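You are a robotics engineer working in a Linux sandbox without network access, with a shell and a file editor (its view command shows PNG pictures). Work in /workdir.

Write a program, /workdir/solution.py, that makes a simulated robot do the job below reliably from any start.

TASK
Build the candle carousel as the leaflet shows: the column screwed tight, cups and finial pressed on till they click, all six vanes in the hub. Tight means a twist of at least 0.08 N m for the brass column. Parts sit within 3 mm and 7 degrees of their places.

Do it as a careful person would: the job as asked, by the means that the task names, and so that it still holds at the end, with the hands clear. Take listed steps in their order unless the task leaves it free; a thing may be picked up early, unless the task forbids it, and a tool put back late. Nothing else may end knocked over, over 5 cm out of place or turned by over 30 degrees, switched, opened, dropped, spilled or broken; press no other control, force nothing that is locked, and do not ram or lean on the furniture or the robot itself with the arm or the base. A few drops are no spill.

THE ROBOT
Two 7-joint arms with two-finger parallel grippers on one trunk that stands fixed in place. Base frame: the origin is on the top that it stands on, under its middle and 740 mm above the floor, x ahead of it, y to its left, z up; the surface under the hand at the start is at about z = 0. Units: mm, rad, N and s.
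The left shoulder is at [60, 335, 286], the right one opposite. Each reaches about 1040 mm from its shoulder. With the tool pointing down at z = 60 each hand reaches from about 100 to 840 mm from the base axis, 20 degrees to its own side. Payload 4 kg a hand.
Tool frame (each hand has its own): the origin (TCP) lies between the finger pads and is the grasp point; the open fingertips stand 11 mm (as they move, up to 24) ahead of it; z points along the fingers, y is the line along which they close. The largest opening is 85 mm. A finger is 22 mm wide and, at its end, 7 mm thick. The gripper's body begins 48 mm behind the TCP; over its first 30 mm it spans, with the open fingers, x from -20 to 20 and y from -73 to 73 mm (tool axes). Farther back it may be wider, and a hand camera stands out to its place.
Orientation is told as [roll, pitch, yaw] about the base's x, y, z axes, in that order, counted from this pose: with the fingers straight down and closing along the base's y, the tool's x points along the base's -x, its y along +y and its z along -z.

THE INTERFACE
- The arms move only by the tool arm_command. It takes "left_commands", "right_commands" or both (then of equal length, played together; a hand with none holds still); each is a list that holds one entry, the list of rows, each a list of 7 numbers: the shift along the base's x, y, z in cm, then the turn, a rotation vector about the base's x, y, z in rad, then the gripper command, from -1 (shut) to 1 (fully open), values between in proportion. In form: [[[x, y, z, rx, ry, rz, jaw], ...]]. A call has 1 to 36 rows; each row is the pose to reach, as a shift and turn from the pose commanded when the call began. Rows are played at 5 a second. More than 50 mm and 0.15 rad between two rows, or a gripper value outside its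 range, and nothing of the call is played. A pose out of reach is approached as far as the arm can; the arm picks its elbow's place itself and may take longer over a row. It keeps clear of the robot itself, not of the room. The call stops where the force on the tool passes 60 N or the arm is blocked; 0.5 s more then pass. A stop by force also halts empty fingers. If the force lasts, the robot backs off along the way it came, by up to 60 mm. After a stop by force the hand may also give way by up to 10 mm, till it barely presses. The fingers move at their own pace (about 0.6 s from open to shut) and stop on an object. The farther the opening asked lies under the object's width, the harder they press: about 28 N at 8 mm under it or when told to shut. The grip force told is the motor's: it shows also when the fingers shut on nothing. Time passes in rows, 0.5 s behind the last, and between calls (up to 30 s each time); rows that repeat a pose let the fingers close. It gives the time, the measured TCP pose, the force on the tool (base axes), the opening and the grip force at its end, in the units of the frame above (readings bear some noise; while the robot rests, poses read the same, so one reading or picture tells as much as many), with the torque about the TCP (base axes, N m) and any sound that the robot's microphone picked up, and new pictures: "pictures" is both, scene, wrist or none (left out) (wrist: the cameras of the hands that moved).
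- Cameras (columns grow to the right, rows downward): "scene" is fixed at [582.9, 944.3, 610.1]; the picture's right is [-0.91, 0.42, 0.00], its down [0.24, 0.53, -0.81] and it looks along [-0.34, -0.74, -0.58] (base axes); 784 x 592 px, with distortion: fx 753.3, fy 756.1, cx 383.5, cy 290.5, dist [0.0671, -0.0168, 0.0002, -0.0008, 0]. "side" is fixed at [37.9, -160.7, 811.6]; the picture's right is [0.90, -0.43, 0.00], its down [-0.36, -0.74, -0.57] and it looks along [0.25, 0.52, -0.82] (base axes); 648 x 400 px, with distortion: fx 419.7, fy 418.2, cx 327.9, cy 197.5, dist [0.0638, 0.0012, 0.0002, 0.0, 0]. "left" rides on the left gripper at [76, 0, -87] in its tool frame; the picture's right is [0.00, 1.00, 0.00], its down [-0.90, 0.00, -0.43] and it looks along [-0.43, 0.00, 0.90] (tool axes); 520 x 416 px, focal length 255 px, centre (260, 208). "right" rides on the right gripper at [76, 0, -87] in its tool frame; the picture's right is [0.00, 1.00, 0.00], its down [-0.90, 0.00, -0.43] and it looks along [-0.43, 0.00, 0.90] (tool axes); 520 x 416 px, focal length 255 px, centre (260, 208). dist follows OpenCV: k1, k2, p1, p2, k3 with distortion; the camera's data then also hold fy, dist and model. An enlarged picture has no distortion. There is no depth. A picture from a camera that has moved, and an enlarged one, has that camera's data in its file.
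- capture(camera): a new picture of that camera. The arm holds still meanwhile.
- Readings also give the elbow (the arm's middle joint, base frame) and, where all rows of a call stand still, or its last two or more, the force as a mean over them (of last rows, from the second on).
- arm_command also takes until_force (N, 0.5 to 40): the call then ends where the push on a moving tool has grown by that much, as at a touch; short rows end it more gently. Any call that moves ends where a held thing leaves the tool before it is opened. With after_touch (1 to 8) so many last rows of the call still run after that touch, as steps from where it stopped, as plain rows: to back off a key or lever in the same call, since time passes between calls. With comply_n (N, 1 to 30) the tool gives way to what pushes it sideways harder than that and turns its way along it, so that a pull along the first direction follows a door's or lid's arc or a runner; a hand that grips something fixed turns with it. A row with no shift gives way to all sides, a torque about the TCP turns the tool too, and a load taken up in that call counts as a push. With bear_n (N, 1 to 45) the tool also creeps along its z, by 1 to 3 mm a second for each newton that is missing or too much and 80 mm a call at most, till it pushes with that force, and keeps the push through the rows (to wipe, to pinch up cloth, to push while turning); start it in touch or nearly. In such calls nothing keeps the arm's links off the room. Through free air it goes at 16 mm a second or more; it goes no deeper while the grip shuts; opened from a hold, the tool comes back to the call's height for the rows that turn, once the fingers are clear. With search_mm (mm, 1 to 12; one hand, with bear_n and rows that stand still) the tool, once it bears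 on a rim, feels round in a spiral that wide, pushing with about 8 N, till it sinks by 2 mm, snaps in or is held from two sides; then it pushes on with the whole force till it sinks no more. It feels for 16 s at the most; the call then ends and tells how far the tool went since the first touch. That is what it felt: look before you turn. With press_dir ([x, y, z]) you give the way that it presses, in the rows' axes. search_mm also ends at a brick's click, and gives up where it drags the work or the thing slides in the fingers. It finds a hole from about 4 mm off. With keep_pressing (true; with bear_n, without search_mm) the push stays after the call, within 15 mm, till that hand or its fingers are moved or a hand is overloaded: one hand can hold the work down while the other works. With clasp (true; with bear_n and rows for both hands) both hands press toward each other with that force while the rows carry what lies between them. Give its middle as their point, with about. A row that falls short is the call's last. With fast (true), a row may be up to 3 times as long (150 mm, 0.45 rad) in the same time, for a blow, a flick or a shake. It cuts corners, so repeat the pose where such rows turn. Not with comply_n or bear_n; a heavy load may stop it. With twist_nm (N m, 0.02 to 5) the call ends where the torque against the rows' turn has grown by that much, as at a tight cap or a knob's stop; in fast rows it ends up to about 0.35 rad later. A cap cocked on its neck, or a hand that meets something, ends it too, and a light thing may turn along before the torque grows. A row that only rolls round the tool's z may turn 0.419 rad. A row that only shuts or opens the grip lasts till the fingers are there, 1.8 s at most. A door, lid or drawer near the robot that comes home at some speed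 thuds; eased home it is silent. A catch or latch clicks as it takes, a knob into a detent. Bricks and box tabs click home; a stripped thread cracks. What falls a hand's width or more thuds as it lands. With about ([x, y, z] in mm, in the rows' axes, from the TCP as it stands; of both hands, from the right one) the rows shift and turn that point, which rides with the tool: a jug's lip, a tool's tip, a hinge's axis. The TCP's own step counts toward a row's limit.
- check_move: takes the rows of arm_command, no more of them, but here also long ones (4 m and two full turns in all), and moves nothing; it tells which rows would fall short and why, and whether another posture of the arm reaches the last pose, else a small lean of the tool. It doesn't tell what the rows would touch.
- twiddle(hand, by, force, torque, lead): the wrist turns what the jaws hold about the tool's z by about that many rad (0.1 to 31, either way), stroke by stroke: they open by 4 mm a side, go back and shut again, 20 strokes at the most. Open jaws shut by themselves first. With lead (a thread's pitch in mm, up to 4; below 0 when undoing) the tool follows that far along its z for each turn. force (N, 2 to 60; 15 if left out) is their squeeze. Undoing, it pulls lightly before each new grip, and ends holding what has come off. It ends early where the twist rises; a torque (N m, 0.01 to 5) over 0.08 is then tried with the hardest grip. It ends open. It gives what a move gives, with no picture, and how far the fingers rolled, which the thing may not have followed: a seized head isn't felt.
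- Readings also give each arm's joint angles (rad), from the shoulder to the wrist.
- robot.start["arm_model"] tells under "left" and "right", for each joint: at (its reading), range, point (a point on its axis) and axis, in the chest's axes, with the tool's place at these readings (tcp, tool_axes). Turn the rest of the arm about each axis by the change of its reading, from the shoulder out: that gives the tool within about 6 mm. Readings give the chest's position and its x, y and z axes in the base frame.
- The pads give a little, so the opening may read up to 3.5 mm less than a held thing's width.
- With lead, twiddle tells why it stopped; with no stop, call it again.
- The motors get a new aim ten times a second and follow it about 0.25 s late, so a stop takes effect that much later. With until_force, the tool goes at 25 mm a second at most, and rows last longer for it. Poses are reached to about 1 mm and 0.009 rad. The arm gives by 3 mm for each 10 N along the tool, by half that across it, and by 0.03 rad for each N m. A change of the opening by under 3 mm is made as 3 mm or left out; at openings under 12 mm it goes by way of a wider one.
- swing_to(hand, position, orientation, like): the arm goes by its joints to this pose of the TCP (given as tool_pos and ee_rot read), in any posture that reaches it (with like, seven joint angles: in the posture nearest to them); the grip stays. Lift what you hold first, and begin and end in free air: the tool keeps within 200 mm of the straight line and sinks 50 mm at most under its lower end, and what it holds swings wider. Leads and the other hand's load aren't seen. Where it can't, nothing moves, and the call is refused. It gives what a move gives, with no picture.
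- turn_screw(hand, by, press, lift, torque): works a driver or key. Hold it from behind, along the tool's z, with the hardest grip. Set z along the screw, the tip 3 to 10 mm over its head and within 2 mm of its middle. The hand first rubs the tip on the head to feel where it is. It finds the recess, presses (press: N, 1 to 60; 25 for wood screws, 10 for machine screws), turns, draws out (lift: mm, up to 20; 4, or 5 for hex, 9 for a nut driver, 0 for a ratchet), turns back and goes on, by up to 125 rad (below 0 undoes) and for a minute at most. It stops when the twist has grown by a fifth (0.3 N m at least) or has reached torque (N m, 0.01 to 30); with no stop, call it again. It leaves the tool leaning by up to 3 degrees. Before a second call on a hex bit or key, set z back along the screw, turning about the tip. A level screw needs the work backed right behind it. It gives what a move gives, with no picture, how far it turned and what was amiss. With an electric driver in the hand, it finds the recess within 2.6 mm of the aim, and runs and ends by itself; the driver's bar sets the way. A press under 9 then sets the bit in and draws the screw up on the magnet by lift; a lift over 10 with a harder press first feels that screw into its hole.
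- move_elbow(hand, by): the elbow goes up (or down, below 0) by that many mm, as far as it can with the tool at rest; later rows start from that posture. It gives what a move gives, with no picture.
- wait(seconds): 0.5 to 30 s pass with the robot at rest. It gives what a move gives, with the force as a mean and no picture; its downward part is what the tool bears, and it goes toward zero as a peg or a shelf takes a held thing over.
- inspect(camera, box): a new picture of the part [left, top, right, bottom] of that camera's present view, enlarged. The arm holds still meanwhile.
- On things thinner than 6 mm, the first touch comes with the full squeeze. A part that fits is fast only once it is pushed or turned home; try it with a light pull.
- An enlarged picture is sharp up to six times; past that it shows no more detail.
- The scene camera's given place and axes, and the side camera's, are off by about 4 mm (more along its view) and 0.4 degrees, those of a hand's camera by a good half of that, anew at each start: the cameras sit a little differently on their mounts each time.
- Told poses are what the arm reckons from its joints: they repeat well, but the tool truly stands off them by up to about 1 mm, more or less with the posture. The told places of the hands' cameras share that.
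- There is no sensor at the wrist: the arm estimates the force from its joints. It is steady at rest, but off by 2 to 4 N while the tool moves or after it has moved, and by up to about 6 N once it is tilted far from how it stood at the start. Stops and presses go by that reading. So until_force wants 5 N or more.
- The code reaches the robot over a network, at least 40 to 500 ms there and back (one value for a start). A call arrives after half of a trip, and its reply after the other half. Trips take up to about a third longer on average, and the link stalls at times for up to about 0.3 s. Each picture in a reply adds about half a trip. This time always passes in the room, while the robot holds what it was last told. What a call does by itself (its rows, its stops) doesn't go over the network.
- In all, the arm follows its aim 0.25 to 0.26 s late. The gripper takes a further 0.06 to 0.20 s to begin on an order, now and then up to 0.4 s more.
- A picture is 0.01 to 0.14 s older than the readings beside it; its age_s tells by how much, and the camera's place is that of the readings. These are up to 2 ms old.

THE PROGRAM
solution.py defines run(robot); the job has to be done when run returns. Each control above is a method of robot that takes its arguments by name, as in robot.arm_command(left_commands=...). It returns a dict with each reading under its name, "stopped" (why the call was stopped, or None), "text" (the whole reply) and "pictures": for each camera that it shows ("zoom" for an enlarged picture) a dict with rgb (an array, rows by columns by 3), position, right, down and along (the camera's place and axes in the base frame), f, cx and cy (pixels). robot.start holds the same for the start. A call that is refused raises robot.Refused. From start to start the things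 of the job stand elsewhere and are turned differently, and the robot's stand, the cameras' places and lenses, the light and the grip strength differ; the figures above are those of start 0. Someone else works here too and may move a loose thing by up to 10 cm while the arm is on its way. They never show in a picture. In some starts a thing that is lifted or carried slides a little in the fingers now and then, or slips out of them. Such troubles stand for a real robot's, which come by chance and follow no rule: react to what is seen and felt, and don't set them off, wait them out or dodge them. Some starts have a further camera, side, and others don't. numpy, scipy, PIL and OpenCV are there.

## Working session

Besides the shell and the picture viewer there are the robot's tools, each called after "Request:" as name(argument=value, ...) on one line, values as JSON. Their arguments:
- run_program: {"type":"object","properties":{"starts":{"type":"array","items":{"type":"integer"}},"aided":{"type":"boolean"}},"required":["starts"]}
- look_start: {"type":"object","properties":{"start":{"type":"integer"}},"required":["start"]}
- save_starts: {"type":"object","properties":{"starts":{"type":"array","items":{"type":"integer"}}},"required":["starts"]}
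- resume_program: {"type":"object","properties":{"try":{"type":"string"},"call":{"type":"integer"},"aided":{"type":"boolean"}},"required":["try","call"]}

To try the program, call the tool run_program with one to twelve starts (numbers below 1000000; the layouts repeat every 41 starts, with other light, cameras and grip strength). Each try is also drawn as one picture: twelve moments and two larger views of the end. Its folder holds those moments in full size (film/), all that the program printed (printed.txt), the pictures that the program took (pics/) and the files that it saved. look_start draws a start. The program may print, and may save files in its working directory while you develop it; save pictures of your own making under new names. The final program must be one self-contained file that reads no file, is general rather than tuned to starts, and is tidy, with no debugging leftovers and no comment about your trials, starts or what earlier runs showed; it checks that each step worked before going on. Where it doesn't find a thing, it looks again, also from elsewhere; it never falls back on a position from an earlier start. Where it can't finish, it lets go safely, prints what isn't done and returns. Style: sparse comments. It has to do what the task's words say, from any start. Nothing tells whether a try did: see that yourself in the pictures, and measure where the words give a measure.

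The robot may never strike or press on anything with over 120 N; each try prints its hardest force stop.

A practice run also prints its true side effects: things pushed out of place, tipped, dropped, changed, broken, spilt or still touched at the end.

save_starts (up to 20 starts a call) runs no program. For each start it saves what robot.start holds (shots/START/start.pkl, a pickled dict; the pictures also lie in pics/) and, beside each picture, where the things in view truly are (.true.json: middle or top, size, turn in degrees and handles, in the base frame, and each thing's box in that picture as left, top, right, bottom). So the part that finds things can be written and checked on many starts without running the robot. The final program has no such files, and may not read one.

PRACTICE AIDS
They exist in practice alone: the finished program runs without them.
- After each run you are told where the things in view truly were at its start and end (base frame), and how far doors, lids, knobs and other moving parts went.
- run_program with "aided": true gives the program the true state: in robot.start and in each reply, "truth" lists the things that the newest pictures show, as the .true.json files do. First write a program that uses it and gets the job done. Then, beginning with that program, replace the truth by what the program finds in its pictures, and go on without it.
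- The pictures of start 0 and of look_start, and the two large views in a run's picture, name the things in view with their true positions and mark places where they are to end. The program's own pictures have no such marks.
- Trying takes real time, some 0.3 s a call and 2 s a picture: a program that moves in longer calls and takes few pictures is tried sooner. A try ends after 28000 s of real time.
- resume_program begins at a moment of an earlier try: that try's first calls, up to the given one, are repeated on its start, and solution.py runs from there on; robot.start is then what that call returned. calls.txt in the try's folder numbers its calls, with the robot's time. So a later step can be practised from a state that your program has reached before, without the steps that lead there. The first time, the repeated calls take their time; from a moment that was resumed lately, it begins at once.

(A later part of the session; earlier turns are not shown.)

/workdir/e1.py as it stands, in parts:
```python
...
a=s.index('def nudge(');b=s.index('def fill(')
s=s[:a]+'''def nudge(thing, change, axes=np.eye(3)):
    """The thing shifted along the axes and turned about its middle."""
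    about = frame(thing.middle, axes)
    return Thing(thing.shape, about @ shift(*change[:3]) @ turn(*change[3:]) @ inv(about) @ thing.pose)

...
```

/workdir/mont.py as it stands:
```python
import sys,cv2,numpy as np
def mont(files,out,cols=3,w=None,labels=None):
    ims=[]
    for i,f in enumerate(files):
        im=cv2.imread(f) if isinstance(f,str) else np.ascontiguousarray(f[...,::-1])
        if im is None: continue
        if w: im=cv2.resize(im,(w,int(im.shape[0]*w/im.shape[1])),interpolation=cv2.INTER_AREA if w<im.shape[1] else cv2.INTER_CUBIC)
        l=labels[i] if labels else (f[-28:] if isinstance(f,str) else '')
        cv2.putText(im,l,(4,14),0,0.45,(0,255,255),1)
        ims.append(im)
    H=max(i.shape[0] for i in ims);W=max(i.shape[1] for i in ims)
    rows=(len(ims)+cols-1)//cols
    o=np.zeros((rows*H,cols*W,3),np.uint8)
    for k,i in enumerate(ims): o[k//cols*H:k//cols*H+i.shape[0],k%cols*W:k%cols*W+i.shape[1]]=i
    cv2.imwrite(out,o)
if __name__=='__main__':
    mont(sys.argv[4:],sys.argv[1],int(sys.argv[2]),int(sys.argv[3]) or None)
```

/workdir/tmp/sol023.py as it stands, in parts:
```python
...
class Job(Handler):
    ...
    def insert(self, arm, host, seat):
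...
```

View /workdir/runs/023_start78/film.png

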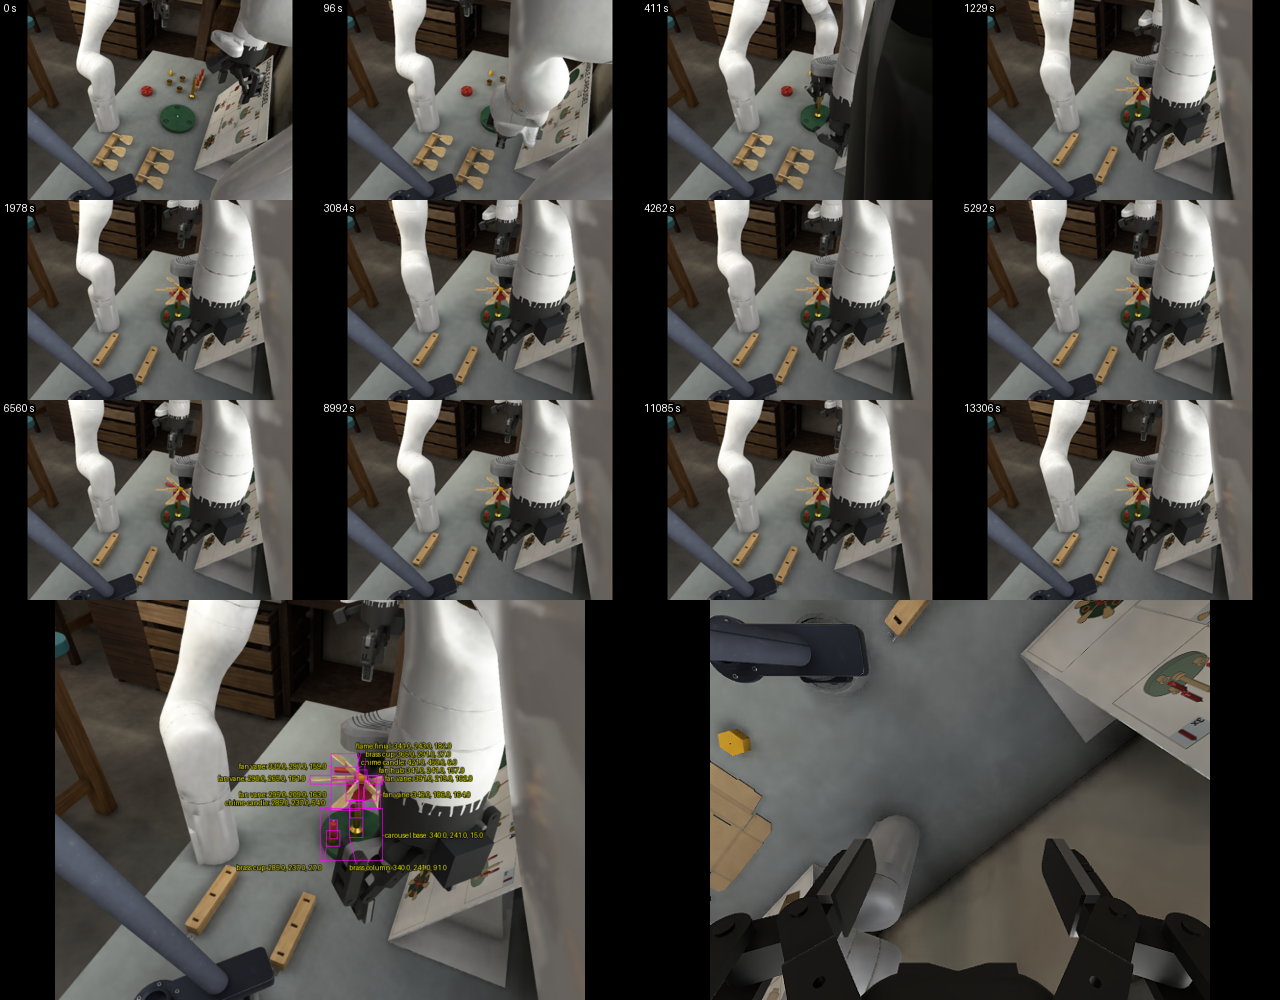

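```bash
cd /workdir && awk '$1>=520 && $1<=700 {printf "%s:%d%s ",$1,$2,substr($4,1,3)}' runs/023_start78/calls.txt | fold -w 220; echo; ls runs/023_start78/pics | grep png | awk -F_ '$1>=500&&$1<=700' | tr '\n' ' '; ls runs/023_start78/film
```

```text
520:940arm 521:941arm 522:944arm 523:945arm 524:946arm 525:948arm 526:949arm 527:950arm 528:952arm 529:953che 530:959arm 531:960ins 532:960ins 533:963arm 534:965arm 535:966arm 536:967arm 537:969arm 538:970arm 539:974arm 
540:976arm 541:977arm 542:978ins 543:978che 544:979che 545:980arm 546:982arm 547:984arm 548:985ins 549:986che 550:986che 551:987arm 552:988ins 553:989che 554:992arm 555:992che 556:993che 557:995arm 558:998arm 559:998cap 
560:999che 561:999che 562:1005arm 563:1006arm 564:1007cap 565:1007che 566:1008che 567:1008ins 568:1009che 569:1010arm 570:1011cap 571:1011ins 572:1012che 573:1014arm 574:1014ins 575:1025che 576:1029che 577:1029che 578:10
31arm 579:1035arm 580:1036ins 581:1037arm 582:1039arm 583:1040arm 584:1041arm 585:1044arm 586:1046arm 587:1047arm 588:1048arm 589:1050arm 590:1051che 591:1058arm 592:1060arm 593:1061mov 594:1063arm 595:1066arm 596:1068ar
m 597:1069arm 598:1070che 599:1070che 600:1072arm 601:1074arm 602:1077arm 603:1078arm 604:1078ins 605:1079che 606:1080che 607:1082arm 608:1082cap 609:1083che 610:1083che 611:1084ins 612:1084che 613:1086arm 614:1086cap 61
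5:1087ins 616:1088che 617:1089arm 618:1090ins 619:1095che 620:1116che 621:1146che 622:1177che 623:1198che 624:1229che 625:1253che 626:1283che 627:1302che 628:1332che 629:1363che 630:1393che 631:1413che 632:1413che 633:14
15arm 634:1420arm 635:1424arm 636:1429arm 637:1432arm 638:1432che 639:1432che 640:1435arm 641:1436arm 642:1441arm 643:1442ins 644:1442che 645:1443che 646:1445arm 647:1445cap 648:1446che 649:1446che 650:1447ins 651:1447in
s 652:1448che 653:1450arm 654:1450cap 655:1451ins 656:1451ins 657:1452che 658:1454arm 659:1454ins 660:1458che 661:1478che 662:1497che 663:1527che 664:1558che 665:1588che 666:1611che 667:1634che 668:1664che 669:1694che 67
0:1725che 671:1755che 672:1772che 673:1773che 674:1774arm 675:1779arm 676:1783arm 677:1789arm 678:1791arm 679:1791che 680:1792che 681:1794arm 682:1796arm 683:1800arm 684:1801ins 685:1802che 686:1802che 687:1804arm 688:18
05cap 689:1805che 690:1806che 691:1806ins 692:1807che 693:1809arm 694:1809cap 695:1809ins 696:1810che 697:1812arm 698:1812ins 699:1819che 700:1841che 
506_zoom.png 520_zoom.png 521_zoom.png 529_zoom.png 536_zoom.png 548_zoom.png 549_zoom.png 556_zoom.png 564_zoom.png 578_zoom.png 579_zoom.png 590_zoom.png 596_zoom.png 600_zoom.png 607_left.png 612_left.png 615_zoom.png 618_left.png 619_zoom.png 622_zoom.png 629_zoom.png 653_zoom.png 657_left.png 661_zoom.png 664_left.png 665_zoom.png 668_zoom.png 697_zoom.png 00_0s.png
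01_96s.png
02_411s.png
03_1229s.png
04_1978s.png
05_3084s.png
06_4262s.png
07_5292s.png
08_6560s.png
09_8992s.png
10_11085s.png
11_13306s.png
```

```bash
cd /workdir && ls runs/023_start78/pics | grep png | awk -F_ '$1>=250&&$1<=600' | sort -n | tr '\n' ' '; python - <<'EOF'
import sys,glob,os;sys.path.insert(0,'/workdir')
from mont import mont
fs=sorted(glob.glob('/workdir/runs/023_start78/pics/*.png'),key=lambda f:int(os.path.basename(f).split('_')[0]))
fs=[f for f in fs if 290<=int(os.path.basename(f).split('_')[0])<=629]
sel=fs[-48:]
mont(sel,'/workdir/tmp/a.png',8,250,[os.path.basename(f) for f in sel])
EOF
```

```text
259_zoom.png 273_zoom.png 274_zoom.png 284_zoom.png 291_zoom.png 306_zoom.png 307_zoom.png 317_zoom.png 323_zoom.png 333_zoom.png 334_zoom.png 341_zoom.png 349_zoom.png 363_zoom.png 364_zoom.png 372_zoom.png 379_zoom.png 390_zoom.png 391_zoom.png 399_zoom.png 417_zoom.png 429_zoom.png 430_zoom.png 440_zoom.png 448_zoom.png 459_zoom.png 460_zoom.png 467_zoom.png 475_zoom.png 486_zoom.png 487_zoom.png 498_zoom.png 506_zoom.png 520_zoom.png 521_zoom.png 529_zoom.png 536_zoom.png 548_zoom.png 549_zoom.png 556_zoom.png 564_zoom.png 578_zoom.png 579_zoom.png 590_zoom.png 596_zoom.png 600_zoom.png 
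```

View /workdir/tmp/a.png

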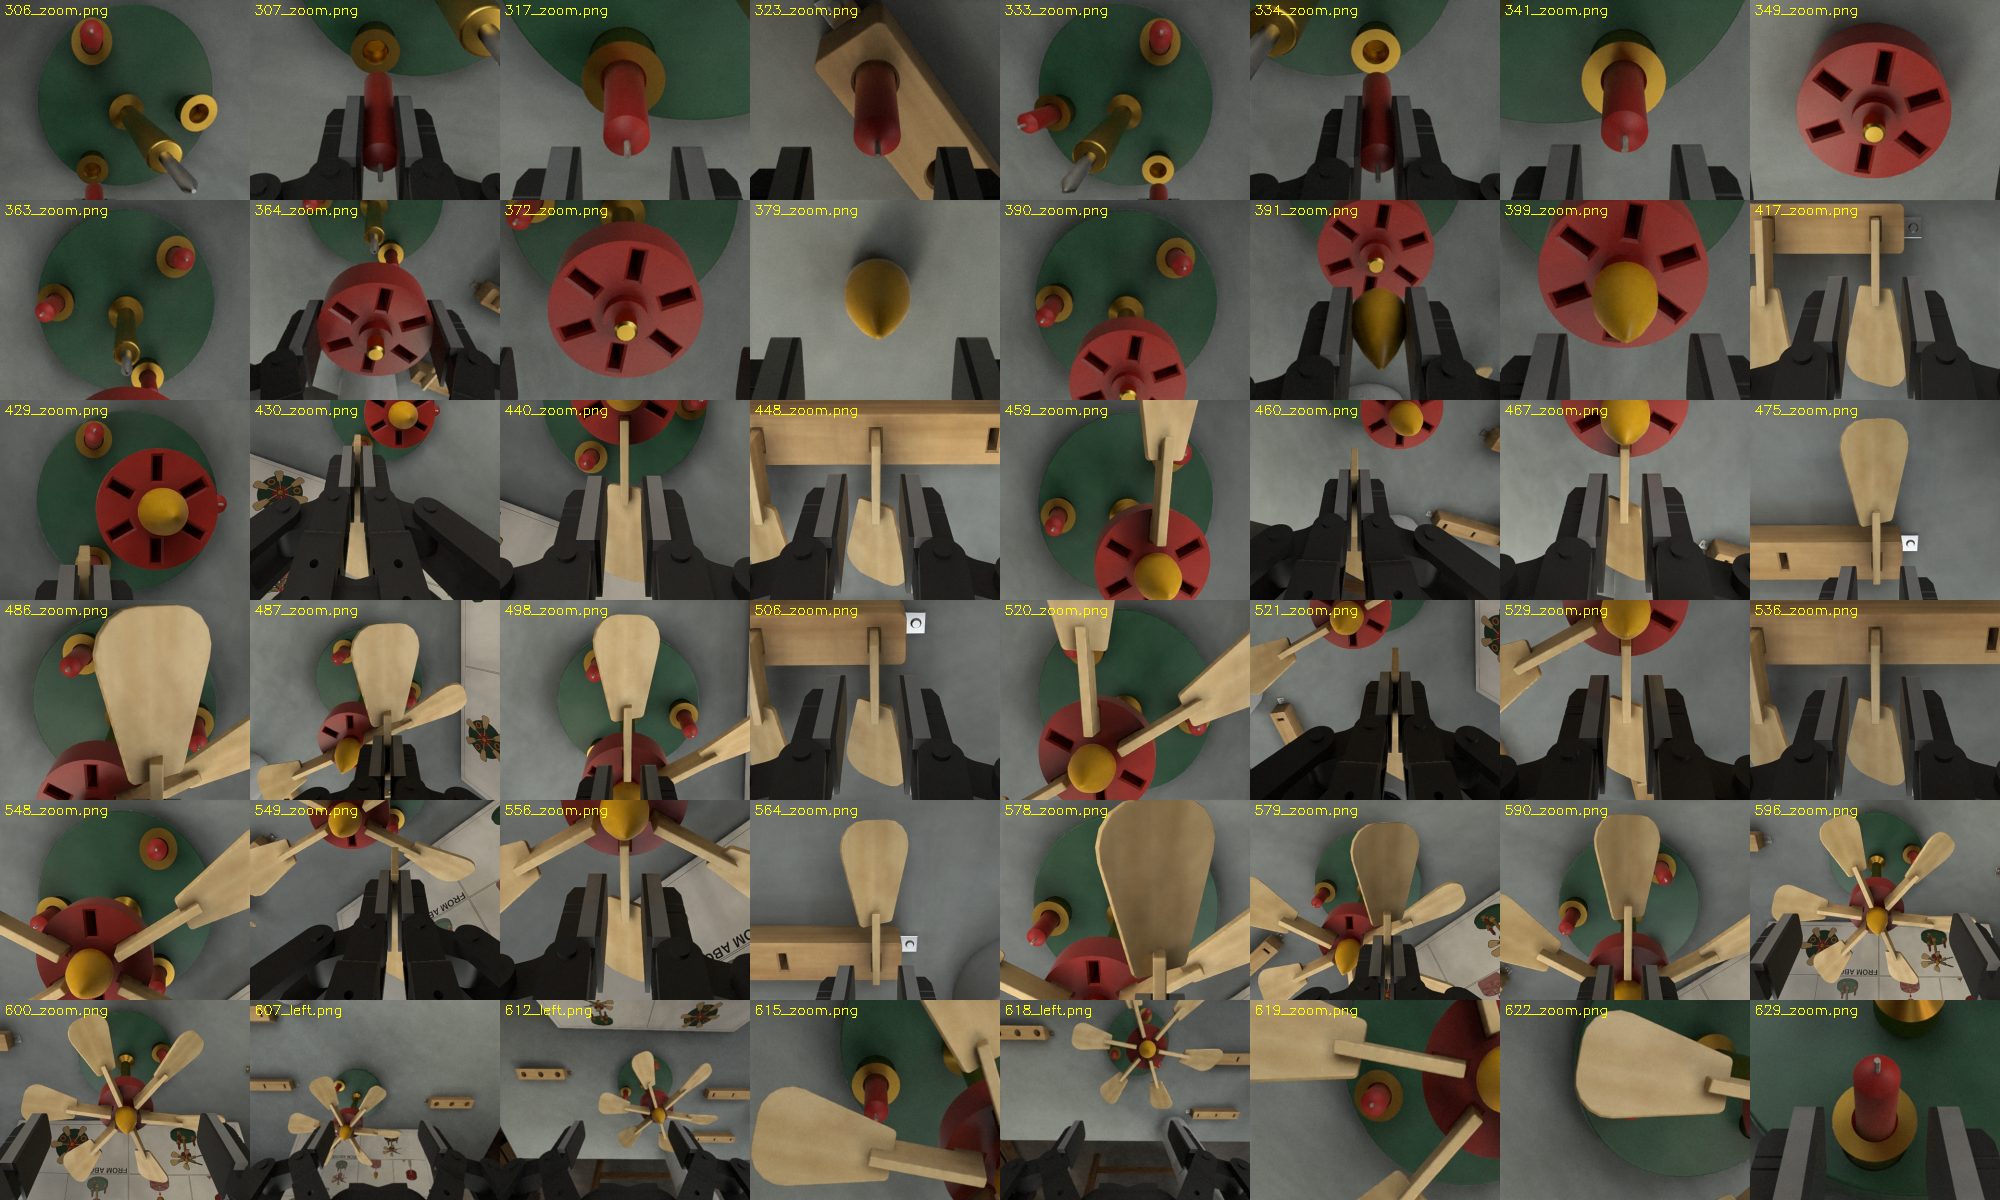

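```bash
cd /workdir && grep -v "advance\|heard\|confirm base" runs/023_start69/log.txt | awk '{n=substr($1,2)+0} n>=326' | sed 's/check_move \([a-z]*\) hand would fall short: row [0-9, ]*(row [0-9]*: \([^;]*\);.*/CM \1 \2/' | cut -c1-150 | uniq -c -f2 | head -70; python - <<'EOF'
import pickle,numpy as np
np.set_printoptions(precision=2,suppress=True,linewidth=200)
log,_=pickle.load(open('/workdir/runs/023_start69/record.pkl','rb'))
print([ (s,np.array(log[0][2]['arm_model'][s]['range']).tolist()) for s in ('left',)])
for i,(n,kw,r) in enumerate(log[:300]):
    if (i<8 or i>170) and (n in('move_elbow','swing_to') or 'left_commands' in kw and n=='arm_command' and len(kw['left_commands'][0])>4): print(i,n[:4],np.round(r['left_tool_pos']),np.round(np.array(r['left_ee_rot'])*57.3),np.array(r['left_joint angles']))
EOF
```

```text
     24 [326 503s] CM left joint 1 at its end (1 is at the shoulder)
      1 [350 503s] PUT cup [420.  420.   18.4] tilt 135 drop -0.0 lean 0
      1 [354 539s]   move_elbow left [308.9, 280.1, 621.0]
      1 [355 542s]   feel off [ 0.  -0.4 -0.1]
      1 [358 545s]   view left [388.1 451.4 255. ]
      1 [364 560s]   move_elbow left [155.9, 282.2, 693.2]
      1 [366 560s]   reject cup 0.23 at [416.3 415.9  12. ] err [-3.7  1.9  0. ] tilt 0.0/180 yaw 0/-16.0
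      1 [371 560s]   view left [437.7 365.3 255.2]
      1 [374 566s]   move_elbow left [167.9, 259.9, 687.2]
      1 [379 571s]   move_elbow left [235.0, 295.0, 667.1]
      1 [380 571s]   STRAY cup 0.72 bottom 1.4 up [-0.  0. -1.] at [419.7 413.   13.6] err [-0.3 -1.   1.6] tilt 179.3/180 yaw 77/-16.0
      1 [380 571s] RELAY cup  
     18 [381 571s] CM left joint 1, 6 at its end (1 is at the shoulder)
      1 [400 571s] CM left joint 1 at its end (1 is at the shoulder)
      1 [401 571s] CM left joint 1, 6 at its end (1 is at the shoulder)
      1 [402 571s] CM left joint 1 at its end (1 is at the shoulder)
      1 [403 571s] CM left joint 1, 6 at its end (1 is at the shoulder)
      1 [404 571s] CM left joint 1 at its end (1 is at the shoulder)
      2 [405 571s] CM left joint 1, 6 at its end (1 is at the shoulder)
      7 [407 571s] CM left joint 1 at its end (1 is at the shoulder)
      2 [415 571s] CM left joint 1, 6 at its end (1 is at the shoulder)
      1 [417 571s] CM left joint 1 at its end (1 is at the shoulder)
      1 [418 571s] CM left joint 1, 6 at its end (1 is at the shoulder)
      1 [419 571s] CM left joint 1 at its end (1 is at the shoulder)
      1 [420 571s] CM left joint 1, 6 at its end (1 is at the shoulder)
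      1 [421 571s] CM left joint 1 at its end (1 is at the shoulder)
      2 [422 571s] CM left joint 1, 6 at its end (1 is at the shoulder)
      7 [424 571s] CM left joint 1 at its end (1 is at the shoulder)
     18 [431 571s] CM left joint 1, 6 at its end (1 is at the shoulder)
      1 [450 571s] CM left joint 1 at its end (1 is at the shoulder)
      1 [451 571s] CM left joint 1, 6 at its end (1 is at the shoulder)
      1 [452 571s] CM left joint 1 at its end (1 is at the shoulder)
      1 [453 571s] CM left joint 1, 6 at its end (1 is at the shoulder)
      1 [454 571s] CM left joint 1 at its end (1 is at the shoulder)
      2 [455 571s] CM left joint 1, 6 at its end (1 is at the shoulder)
     15 [457 571s] CM left joint 1 at its end (1 is at the shoulder)
      2 [473 571s] CM left joint 1, 6 at its end (1 is at the shoulder)
      5 [475 571s] CM left joint 1 at its end (1 is at the shoulder)
      1 [480 571s] CM left joint 1, 6 at its end (1 is at the shoulder)
      9 [481 571s] CM left joint 1 at its end (1 is at the shoulder)
      1 [490 571s] CM left joint 1, 6 at its end (1 is at the shoulder)
      2 [491 571s] CM left joint 1 at its end (1 is at the shoulder)
      1 [493 571s] CM left joint 1, 6 at its end (1 is at the shoulder)
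      3 [494 571s] CM left joint 1 at its end (1 is at the shoulder)
     12 [497 571s] CM left joint 1, 6 at its end (1 is at the shoulder)
      1 [510 571s] CM left joint 1 at its end (1 is at the shoulder)
      1 [511 571s] CM left joint 1, 6 at its end (1 is at the shoulder)
      1 [512 571s] CM left joint 1 at its end (1 is at the shoulder)
      2 [513 571s] CM left joint 1, 6 at its end (1 is at the shoulder)
     15 [515 571s] CM left joint 1 at its end (1 is at the shoulder)
      1 [531 571s] PICK left cup [419.9 412.7  24. ] tilt 180 lean 45 yaw -90
      1 [535 640s]   move_elbow left [252.9, 259.0, 652.9]
      1 [537 644s]   move_elbow left [308.9, 136.0, 564.9]
      1 [538 644s]   confirm cup 0.87 at [419.9 414.1  11.9] err [-0.1  0.1 -0.1] tilt 179.7/180 yaw 77/-16.0
      1 [546 656s]   got 21.6
      1 [546 656s] PUT cup [385. 350.  14.] tilt 90 drop 0.0 lean 45
      1 [550 662s]   move_elbow left [400.8, 286.2, 529.0]
      1 [552 664s]   move_elbow left [459.1, 283.3, 412.0]
      1 [553 668s]   feel off [-0.7  0.3  0.2]
      1 [556 670s] CM left joint 1, 6 at its end (1 is at the shoulder)
      1 [557 670s]   view left [352.4 382.2 255. ]
      1 [558 670s] CM left joint 1, 6 at its end (1 is at the shoulder)
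      1 [563 683s]   move_elbow left [99.1, 254.0, 697.8]
      1 [565 683s]   reject cup 0.22 at [382.9 351.1  12. ] err [-2.1  1.1  0. ] tilt 0.0/82 yaw 0/-28.0
      1 [569 683s]   view left [402.6 295.5 255.2]
      1 [572 690s]   move_elbow left [120.0, 256.0, 695.8]
      1 [577 694s]   move_elbow left [182.0, 278.1, 685.0]
      1 [578 694s]   STRAY cup 0.55 bottom 0.1 up [ 1.  -0.3  0.1] at [384.7 348.6  12.7] err [-0.3 -1.4  0.7] tilt 81.9/82 yaw 122/-28.0
      1 [578 694s] RELAY cup  
      1 [581 704s]   move_elbow left [252.1, 302.0, 659.9]
[('left', [[-3.05433, 3.05433], [-2.19911, 2.19911], [-3.05433, 3.05433], [0.03491, 2.53073], [-3.05433, 3.05433], [-2.04204, 2.04204], [-3.05433, 3.05433]])]
4 arm_ [350. 600. 340.] [  0.   0. -45.] [-0.62  0.2   0.17  1.53 -0.03  1.41 -1.57]
6 arm_ [289. 450. 360.] [ -0. -12. -45.] [-0.58 -0.16  0.13  1.85 -0.19  1.44 -1.62]
171 move [449. 465.  64.] [  0. -10. 180.] [-3.03 -0.79 -2.41  1.76 -0.51  0.97  0.83]
176 arm_ [444. 468.  33.] [  0. -10. 180.] [-2.98 -0.9  -2.31  1.79 -0.67  0.96  0.98]
182 arm_ [359. 368.  81.] [   0.   -7. -122.] [-2.64 -0.71 -2.01  2.2  -0.89  0.96  0.2 ]
185 arm_ [358. 368. 251.] [   0.   -7. -122.] [-2.31 -0.43 -1.63  1.92 -0.49  1.35 -0.18]
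187 arm_ [327. 399. 255.] [  0.   0. -45.] [-2.25 -0.73 -1.15  2.02 -0.66  1.49 -1.08]
188 move [327. 399. 255.] [  0.   0. -45.] [-2.01 -0.19 -1.52  2.02 -0.21  1.14 -1.77]
197 move [414. 349. 254.] [ -0.   0. -45.] [-2.64 -0.23 -2.39  1.83 -0.17  1.15 -2.05]
207 arm_ [542. 520.  64.] [  -0.  -10. -160.] [-3.06 -1.11 -2.06  1.32 -0.86  1.41  0.66]
208 move [542. 519.  64.] [  -0.  -10. -160.] [-3.06 -1.11 -2.06  1.33 -0.86  1.4   0.65]
211 arm_ [538. 520.  33.] [   0.  -10. -160.] [-3.06 -1.15 -2.07  1.37 -0.92  1.35  0.69]
216 arm_ [306. 305.  98.] [ -0. -10. -85.] [-2.33 -0.84 -1.55  2.41 -1.06  1.24 -0.17]
217 move [306. 305.  98.] [ -0. -10. -86.] [-2.33 -0.83 -1.56  2.41 -1.05  1.23 -0.18]
221 arm_ [306. 303.  58.] [ -0.  -8. -86.] [-2.36 -0.94 -1.67  2.46 -1.22  1.18 -0.1 ]
226 arm_ [306. 303.  51.] [  0.  -8. -86.] [-2.37 -0.95 -1.69  2.48 -1.25  1.17 -0.06]
233 arm_ [306. 301.  79.] [  0.   0. 134.] [-2.36 -0.5  -2.15  2.43 -0.81  0.58  1.68]
234 move [306. 301.  79.] [  0.   0. 134.] [-2.81 -0.35 -2.75  2.44 -0.36  0.39  1.17]
236 arm_ [306. 302.  63.] [ -0.   0. 134.] [-2.87 -0.4  -2.81  2.47 -0.43  0.31  1.24]
261 arm_ [422. 356.  53.] [   0.  -45. -118.] [-3.06 -1.23 -2.07  1.6  -1.02  1.86  0.23]
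262 move [422. 356.  53.] [   0.  -45. -118.] [-3.06 -1.23 -2.07  1.6  -1.02  1.86  0.23]
268 arm_ [412. 336.  30.] [  -0.  -45. -117.] [-3.02 -1.26 -2.08  1.66 -1.07  1.82  0.25]
282 move [411. 336.  50.] [  -0.  -45. -117.] [-3.05 -1.17 -2.17  1.67 -0.98  1.76  0.19]
284 arm_ [350. 600. 340.] [ -0.   0. -45.] [-3.04 -0.71 -1.41  1.49 -0.71  1.74 -0.82]
285 move [350. 600. 340.] [ -0.  -0. -45.] [-3.06 -0.47 -1.76  1.49 -0.46  1.55 -1.07]
```

```bash
cd /workdir && grep -v "advance\|heard\|confirm base\|move_elbow\|view " runs/023_start66/log.txt | sed 's/check_move \([a-z]*\) hand would fall short: row [0-9, ]*(row [0-9]*: \([^;]*\);.*/CM \1 \2/; s/arm_command stopped in//; s/the force on the tool changed.*/touch/' | awk '/arm was stopped/{for(i=NR-4;i<NR;i++)print a[i]; print; next} /PICK right vane/{f=1} {a[NR]=$0} f' | cut -c1-150 | uniq -c -f2 | head -130
```

```text
      1 [212 477s]   feel off [ 0.6 -0.5  0.5]
      1 [215 480s]   confirm cup 0.85 at [283.4 208.5  28.3] err [0.4 0.5 0.3] tilt 1.0/0 yaw -154/78.0
      1 [215 480s] PRESS cup
      1 [226 502s] stopped  row 2 (left hand): the held thing left the tool; the commanded pose is now the 
      1 [226 502s] MISHAP the left arm was stopped: stopped in row 2 (left hand): the held thing left the tool; the commanded pose is now the measured one
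      1 [389 772s] PICK right vane [ 63.9 240.6   8. ] tilt 2 lean 22 yaw -45
      1 [393 778s]   confirm vane 0.73 at [ 90.1 214.2  24.1] err [ 0.1 -0.8  0.1] tilt 2.0/2 yaw -45/-45.0
      1 [406 801s] stopped  row 9 (right hand): the held thing left the tool; the commanded pose is now the
      1 [406 801s] MISHAP the vane slipped out of the fingers
      1 [425 823s]   STRAY vane 0.57 bottom 0.4 up [ 0.   0.7 -0.7] at [174.8 242.7  12.9] err [ 0.8 -0.3  1.9] tilt 132.0/133 yaw -83/-82.0
      1 [427 823s] PICK right vane [ 24.6 201.8   8. ] tilt 2 lean 2 yaw -45
      1 [432 844s]   confirm vane 0.76 at [ 50.8 175.4  24.1] err [-0.2 -0.6  0.1] tilt 2.0/2 yaw -45/-45.0
      1 [443 863s]   load vane 0.27 moved [0.5 0.9 0. ] at [359.5 196.2 202.2] err [-0.5  1.2 25.2] tilt 0.6/28 yaw -85/-84.0 op 3.9
      1 [443 863s]   confirm hub 0.60 at [322.4 248.1 157. ] err [0.4 0.1 0. ] tilt 1.1/0 yaw -84/155.0
      1 [450 876s] stopped  row 6 (right hand): touch
      1 [450 876s]   feel off [ 0.  -0.3 20.7]
      1 [452 879s] MISHAP the vane did not go in
      1 [456 882s]   load vane 0.44 moved [-0.9  0.1  0. ] at [359.1 194.2 204.2] err [ 1.1  0.2 25.2] tilt 0.7/27 yaw -84/-84.0 op 3.9
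      1 [456 882s]   confirm hub 0.66 at [322.4 247.8 157. ] err [ 0.4 -0.2  0. ] tilt 2.1/2 yaw -85/153.0
      1 [463 896s] stopped  row 6 (right hand): touch
      1 [463 896s]   feel off [-0.4 -0.6 20.3]
      1 [469 905s] stopped  row 6 (right hand): touch
      1 [469 905s]   feel off [-0.1 -0.5 18.5]
      1 [475 914s] stopped  row 6 (right hand): touch
      1 [475 914s]   feel off [-0.6 -0.2 20.3]
      1 [479 920s] stopped  row 8 (right hand): touch
      1 [479 920s]   feel off [-0.4  0.3 18.2]
      1 [484 928s] stopped  row 6 (right hand): touch
      1 [484 928s]   feel off [-0.5  0.1 19.8]
      1 [488 935s] stopped  row 7 (right hand): touch
      1 [488 935s]   feel off [-0.1 -0.5 18.2]
      1 [491 940s] stopped  row 7 (right hand): touch
      1 [491 940s]   feel off [ 0.2  0.9 18.4]
      1 [493 943s] MISHAP the vane did not go in
      1 [497 946s]   load vane 0.49 moved [ 0.  0. -0.] at [358.7 194.9 203.6] err [ 0.7 -0.1 25.6] tilt 2.0/28 yaw -85/-84.0 op 3.9
      1 [497 946s]   confirm hub 0.64 at [321.6 248.5 157. ] err [ 0.6 -0.5  0. ] tilt 2.2/1 yaw -87/150.0
      1 [499 951s] stopped  row 6 (right hand): touch
      1 [500 953s] MISHAP the vane did not go in
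      1 [500 953s] PUT_ASIDE 
      1 [501 953s] PUT vane [210.  350.   17.4] tilt 0 drop -0.0 lean 0
      1 [504 963s] stopped  row 11 (right hand): touch
      1 [504 963s]   feel off [0.  0.6 9.3]
      1 [526 994s]   STRAY vane 0.55 bottom 0.8 up [ 0.2 -1.   0. ] at [206.7 336.7  10.9] err [-0.3  0.7  0.9] tilt 90.0/90 yaw -177/-177.0
      1 [531 1012s] PICK right vane [-14.6 163.1   8. ] tilt 2 lean 2 yaw -45
      1 [535 1018s]   confirm vane 0.79 at [ 12.2 136.2  24.1] err [ 0.2 -0.8  0.1] tilt 2.0/2 yaw -45/-45.0
      1 [550 1042s]   load vane 0.38 moved [-0.1  1.2 -0.1] at [356.8 194.5 205. ] err [ 0.8 -0.5 -1. ] tilt 2.0/3 yaw -87/-87.0 op 3.9
      1 [550 1042s]   confirm hub 0.62 at [321.7 249.4 157. ] err [0.7 0.4 0. ] tilt 2.9/1 yaw -88/150.0
      1 [554 1053s]   feel off [ 0.7 -0.3  1.3]
      1 [557 1056s]   confirm vane 0.65 at [323.4 195.9 165.3] err [0.4 1.9 5.3] tilt 2.8/3 yaw -88/-88.0
      1 [559 1056s] PICK right vane [179.9 123.1   8. ] tilt 2 lean 2 yaw 135
      1 [565 1068s]   confirm vane 0.77 at [206.1  97.2  24.1] err [ 0.1 -0.8  0.1] tilt 2.0/2 yaw -45/-45.0
      1 [580 1093s]   load vane 0.64 moved [-0.  -0.1 -0. ] at [287.9 304.2 201.5] err [0.9 0.2 0.5] tilt 2.7/3 yaw 92/92.0 op 3.9
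      1 [580 1093s]   confirm hub 0.62 at [321.7 248.9 157. ] err [ 0.7 -0.1  0. ] tilt 0.6/1 yaw -88/152.0
      1 [586 1107s]   feel off [ 0.2 -0.   4.4]
      1 [590 1116s]   confirm vane 0.65 at [320.1 304.5 164.7] err [ 0.1 -0.5  3.7] tilt 0.9/3 yaw 92/92.0
      1 [592 1116s] PICK right vane [140.6  84.3   8. ] tilt 2 lean 2 yaw -45
      1 [598 1126s]   confirm vane 0.80 at [167.4  58.4  24.1] err [ 0.4 -0.6  0.1] tilt 2.0/2 yaw -45/-45.0
      1 [613 1149s]   load vane 0.40 moved [-0.2  0.1 -0.1] at [385.6 251.1 203.7] err [ 0.6 -0.9 -1.3] tilt 0.6/1 yaw -28/-28.0 op 3.9
      1 [613 1149s]   confirm hub 0.61 at [321.2 249.7 157. ] err [0.2 0.7 0. ] tilt 2.1/0 yaw -88/152.0
      1 [617 1161s]   feel off [-0.2 -0.2  1.9]
      1 [620 1164s]   confirm vane 0.53 at [369.2 223.1 165.7] err [-1.8  0.1  6.7] tilt 2.3/5 yaw -29/-28.0
      1 [622 1164s] PICK right vane [101.5  45.5   8. ] tilt 2 lean 2 yaw 135
      1 [628 1177s]   confirm vane 0.83 at [128.4  19.3  24.1] err [ 0.4 -0.7  0.1] tilt 2.0/2 yaw -45/-45.0
      1 [643 1202s]   load vane 0.53 moved [-0.1  0.   0. ] at [288.4 304.7 202.5] err [ 0.4 -0.3 -0.5] tilt 2.2/2 yaw 151/151.0 op 3.9
      1 [643 1202s]   confirm hub 0.59 at [322.  248.8 157. ] err [-0.  -0.2  0. ] tilt 2.7/3 yaw -89/152.0
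      1 [650 1218s]   feel off [0.6 0.5 0.1]
      1 [653 1221s]   confirm vane 0.70 at [273.4 277.3 164.3] err [-0.6  0.3  2.3] tilt 2.6/2 yaw 150/150.0
      1 [653 1221s] RESCUE vane
      1 [654 1221s] PICK right vane [182.5 281.1  23.3] tilt 133 lean 0 yaw -173
      1 [659 1233s] MISHAP the right hand fell short
      1 [659 1233s] RESCUE vane
      1 [660 1233s] PICK right vane [182.5 281.1  23.3] tilt 133 lean 0 yaw -173
      1 [664 1238s]   confirm vane 0.74 at [171.6 239.8  11.4] err [-0.4 -1.2  0.4] tilt 133.2/133 yaw -81/-80.0
      1 [673 1253s]   got 10.8
      1 [673 1253s] HAND_OVER   
      1 [675 1265s]   swing_to right [35.9, -382.1, 703.1]
      1 [694 1307s]   MEET 0.22 [293.5 268.8 232.3] slants 65 64 shifted [0. 0. 0.] at [262.7 282.3 232.7] err [0.7 0.3 0.7] tilt 71.6/71 yaw 112/112.0
      1 [706 1329s]   load vane 0.40 moved [-0.  -0.3  0. ] at [352.7 303.4 202.6] err [ 0.7 -0.6  0.6] tilt 2.5/2 yaw 31/31.0 op 3.9
      1 [706 1329s]   confirm hub 0.40 at [321.6 249.2 157. ] err [ 0.6 -0.8  0. ] tilt 0.8/1 yaw -65/114.0
      1 [708 1335s] stopped  row 6 (left hand): touch
      1 [709 1336s] MISHAP the vane did not go in
      1 [713 1339s] MISHAP the vane lies askew in the fingers
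      1 [717 1344s]   load vane 0.36 moved [-1.  -0.6 -0. ] at [327.9 314.5 204. ] err [ 0.9  0.5 -0. ] tilt 0.7/1 yaw 56/55.0 op 3.9
      1 [717 1344s]   confirm hub 0.50 at [321.1 249.8 157. ] err [ 0.1 -0.2  0. ] tilt 0.8/3 yaw -69/114.0
      1 [719 1349s] stopped  row 5 (left hand): touch
      1 [720 1351s] MISHAP the vane did not go in
      1 [720 1351s] PUT_ASIDE 
      1 [721 1351s] PUT vane [420.  420.   30.8] tilt 20 drop 0.0 lean 0
      1 [723 1355s] stopped  row 9 (left hand): the force on the tool passed its limit at 65 N (the readings
      1 [720 1351s] MISHAP the vane did not go in
      1 [720 1351s] PUT_ASIDE 
      1 [721 1351s] PUT vane [420.  420.   30.8] tilt 20 drop 0.0 lean 0
      1 [723 1355s] stopped  row 9 (left hand): the force on the tool passed its limit at 65 N (the readings
      1 [723 1355s] MISHAP the left arm was stopped: stopped in row 9 (left hand): the force on the tool passed its limit at 65 N (the readings are from after
      1 [723 1355s] END
```

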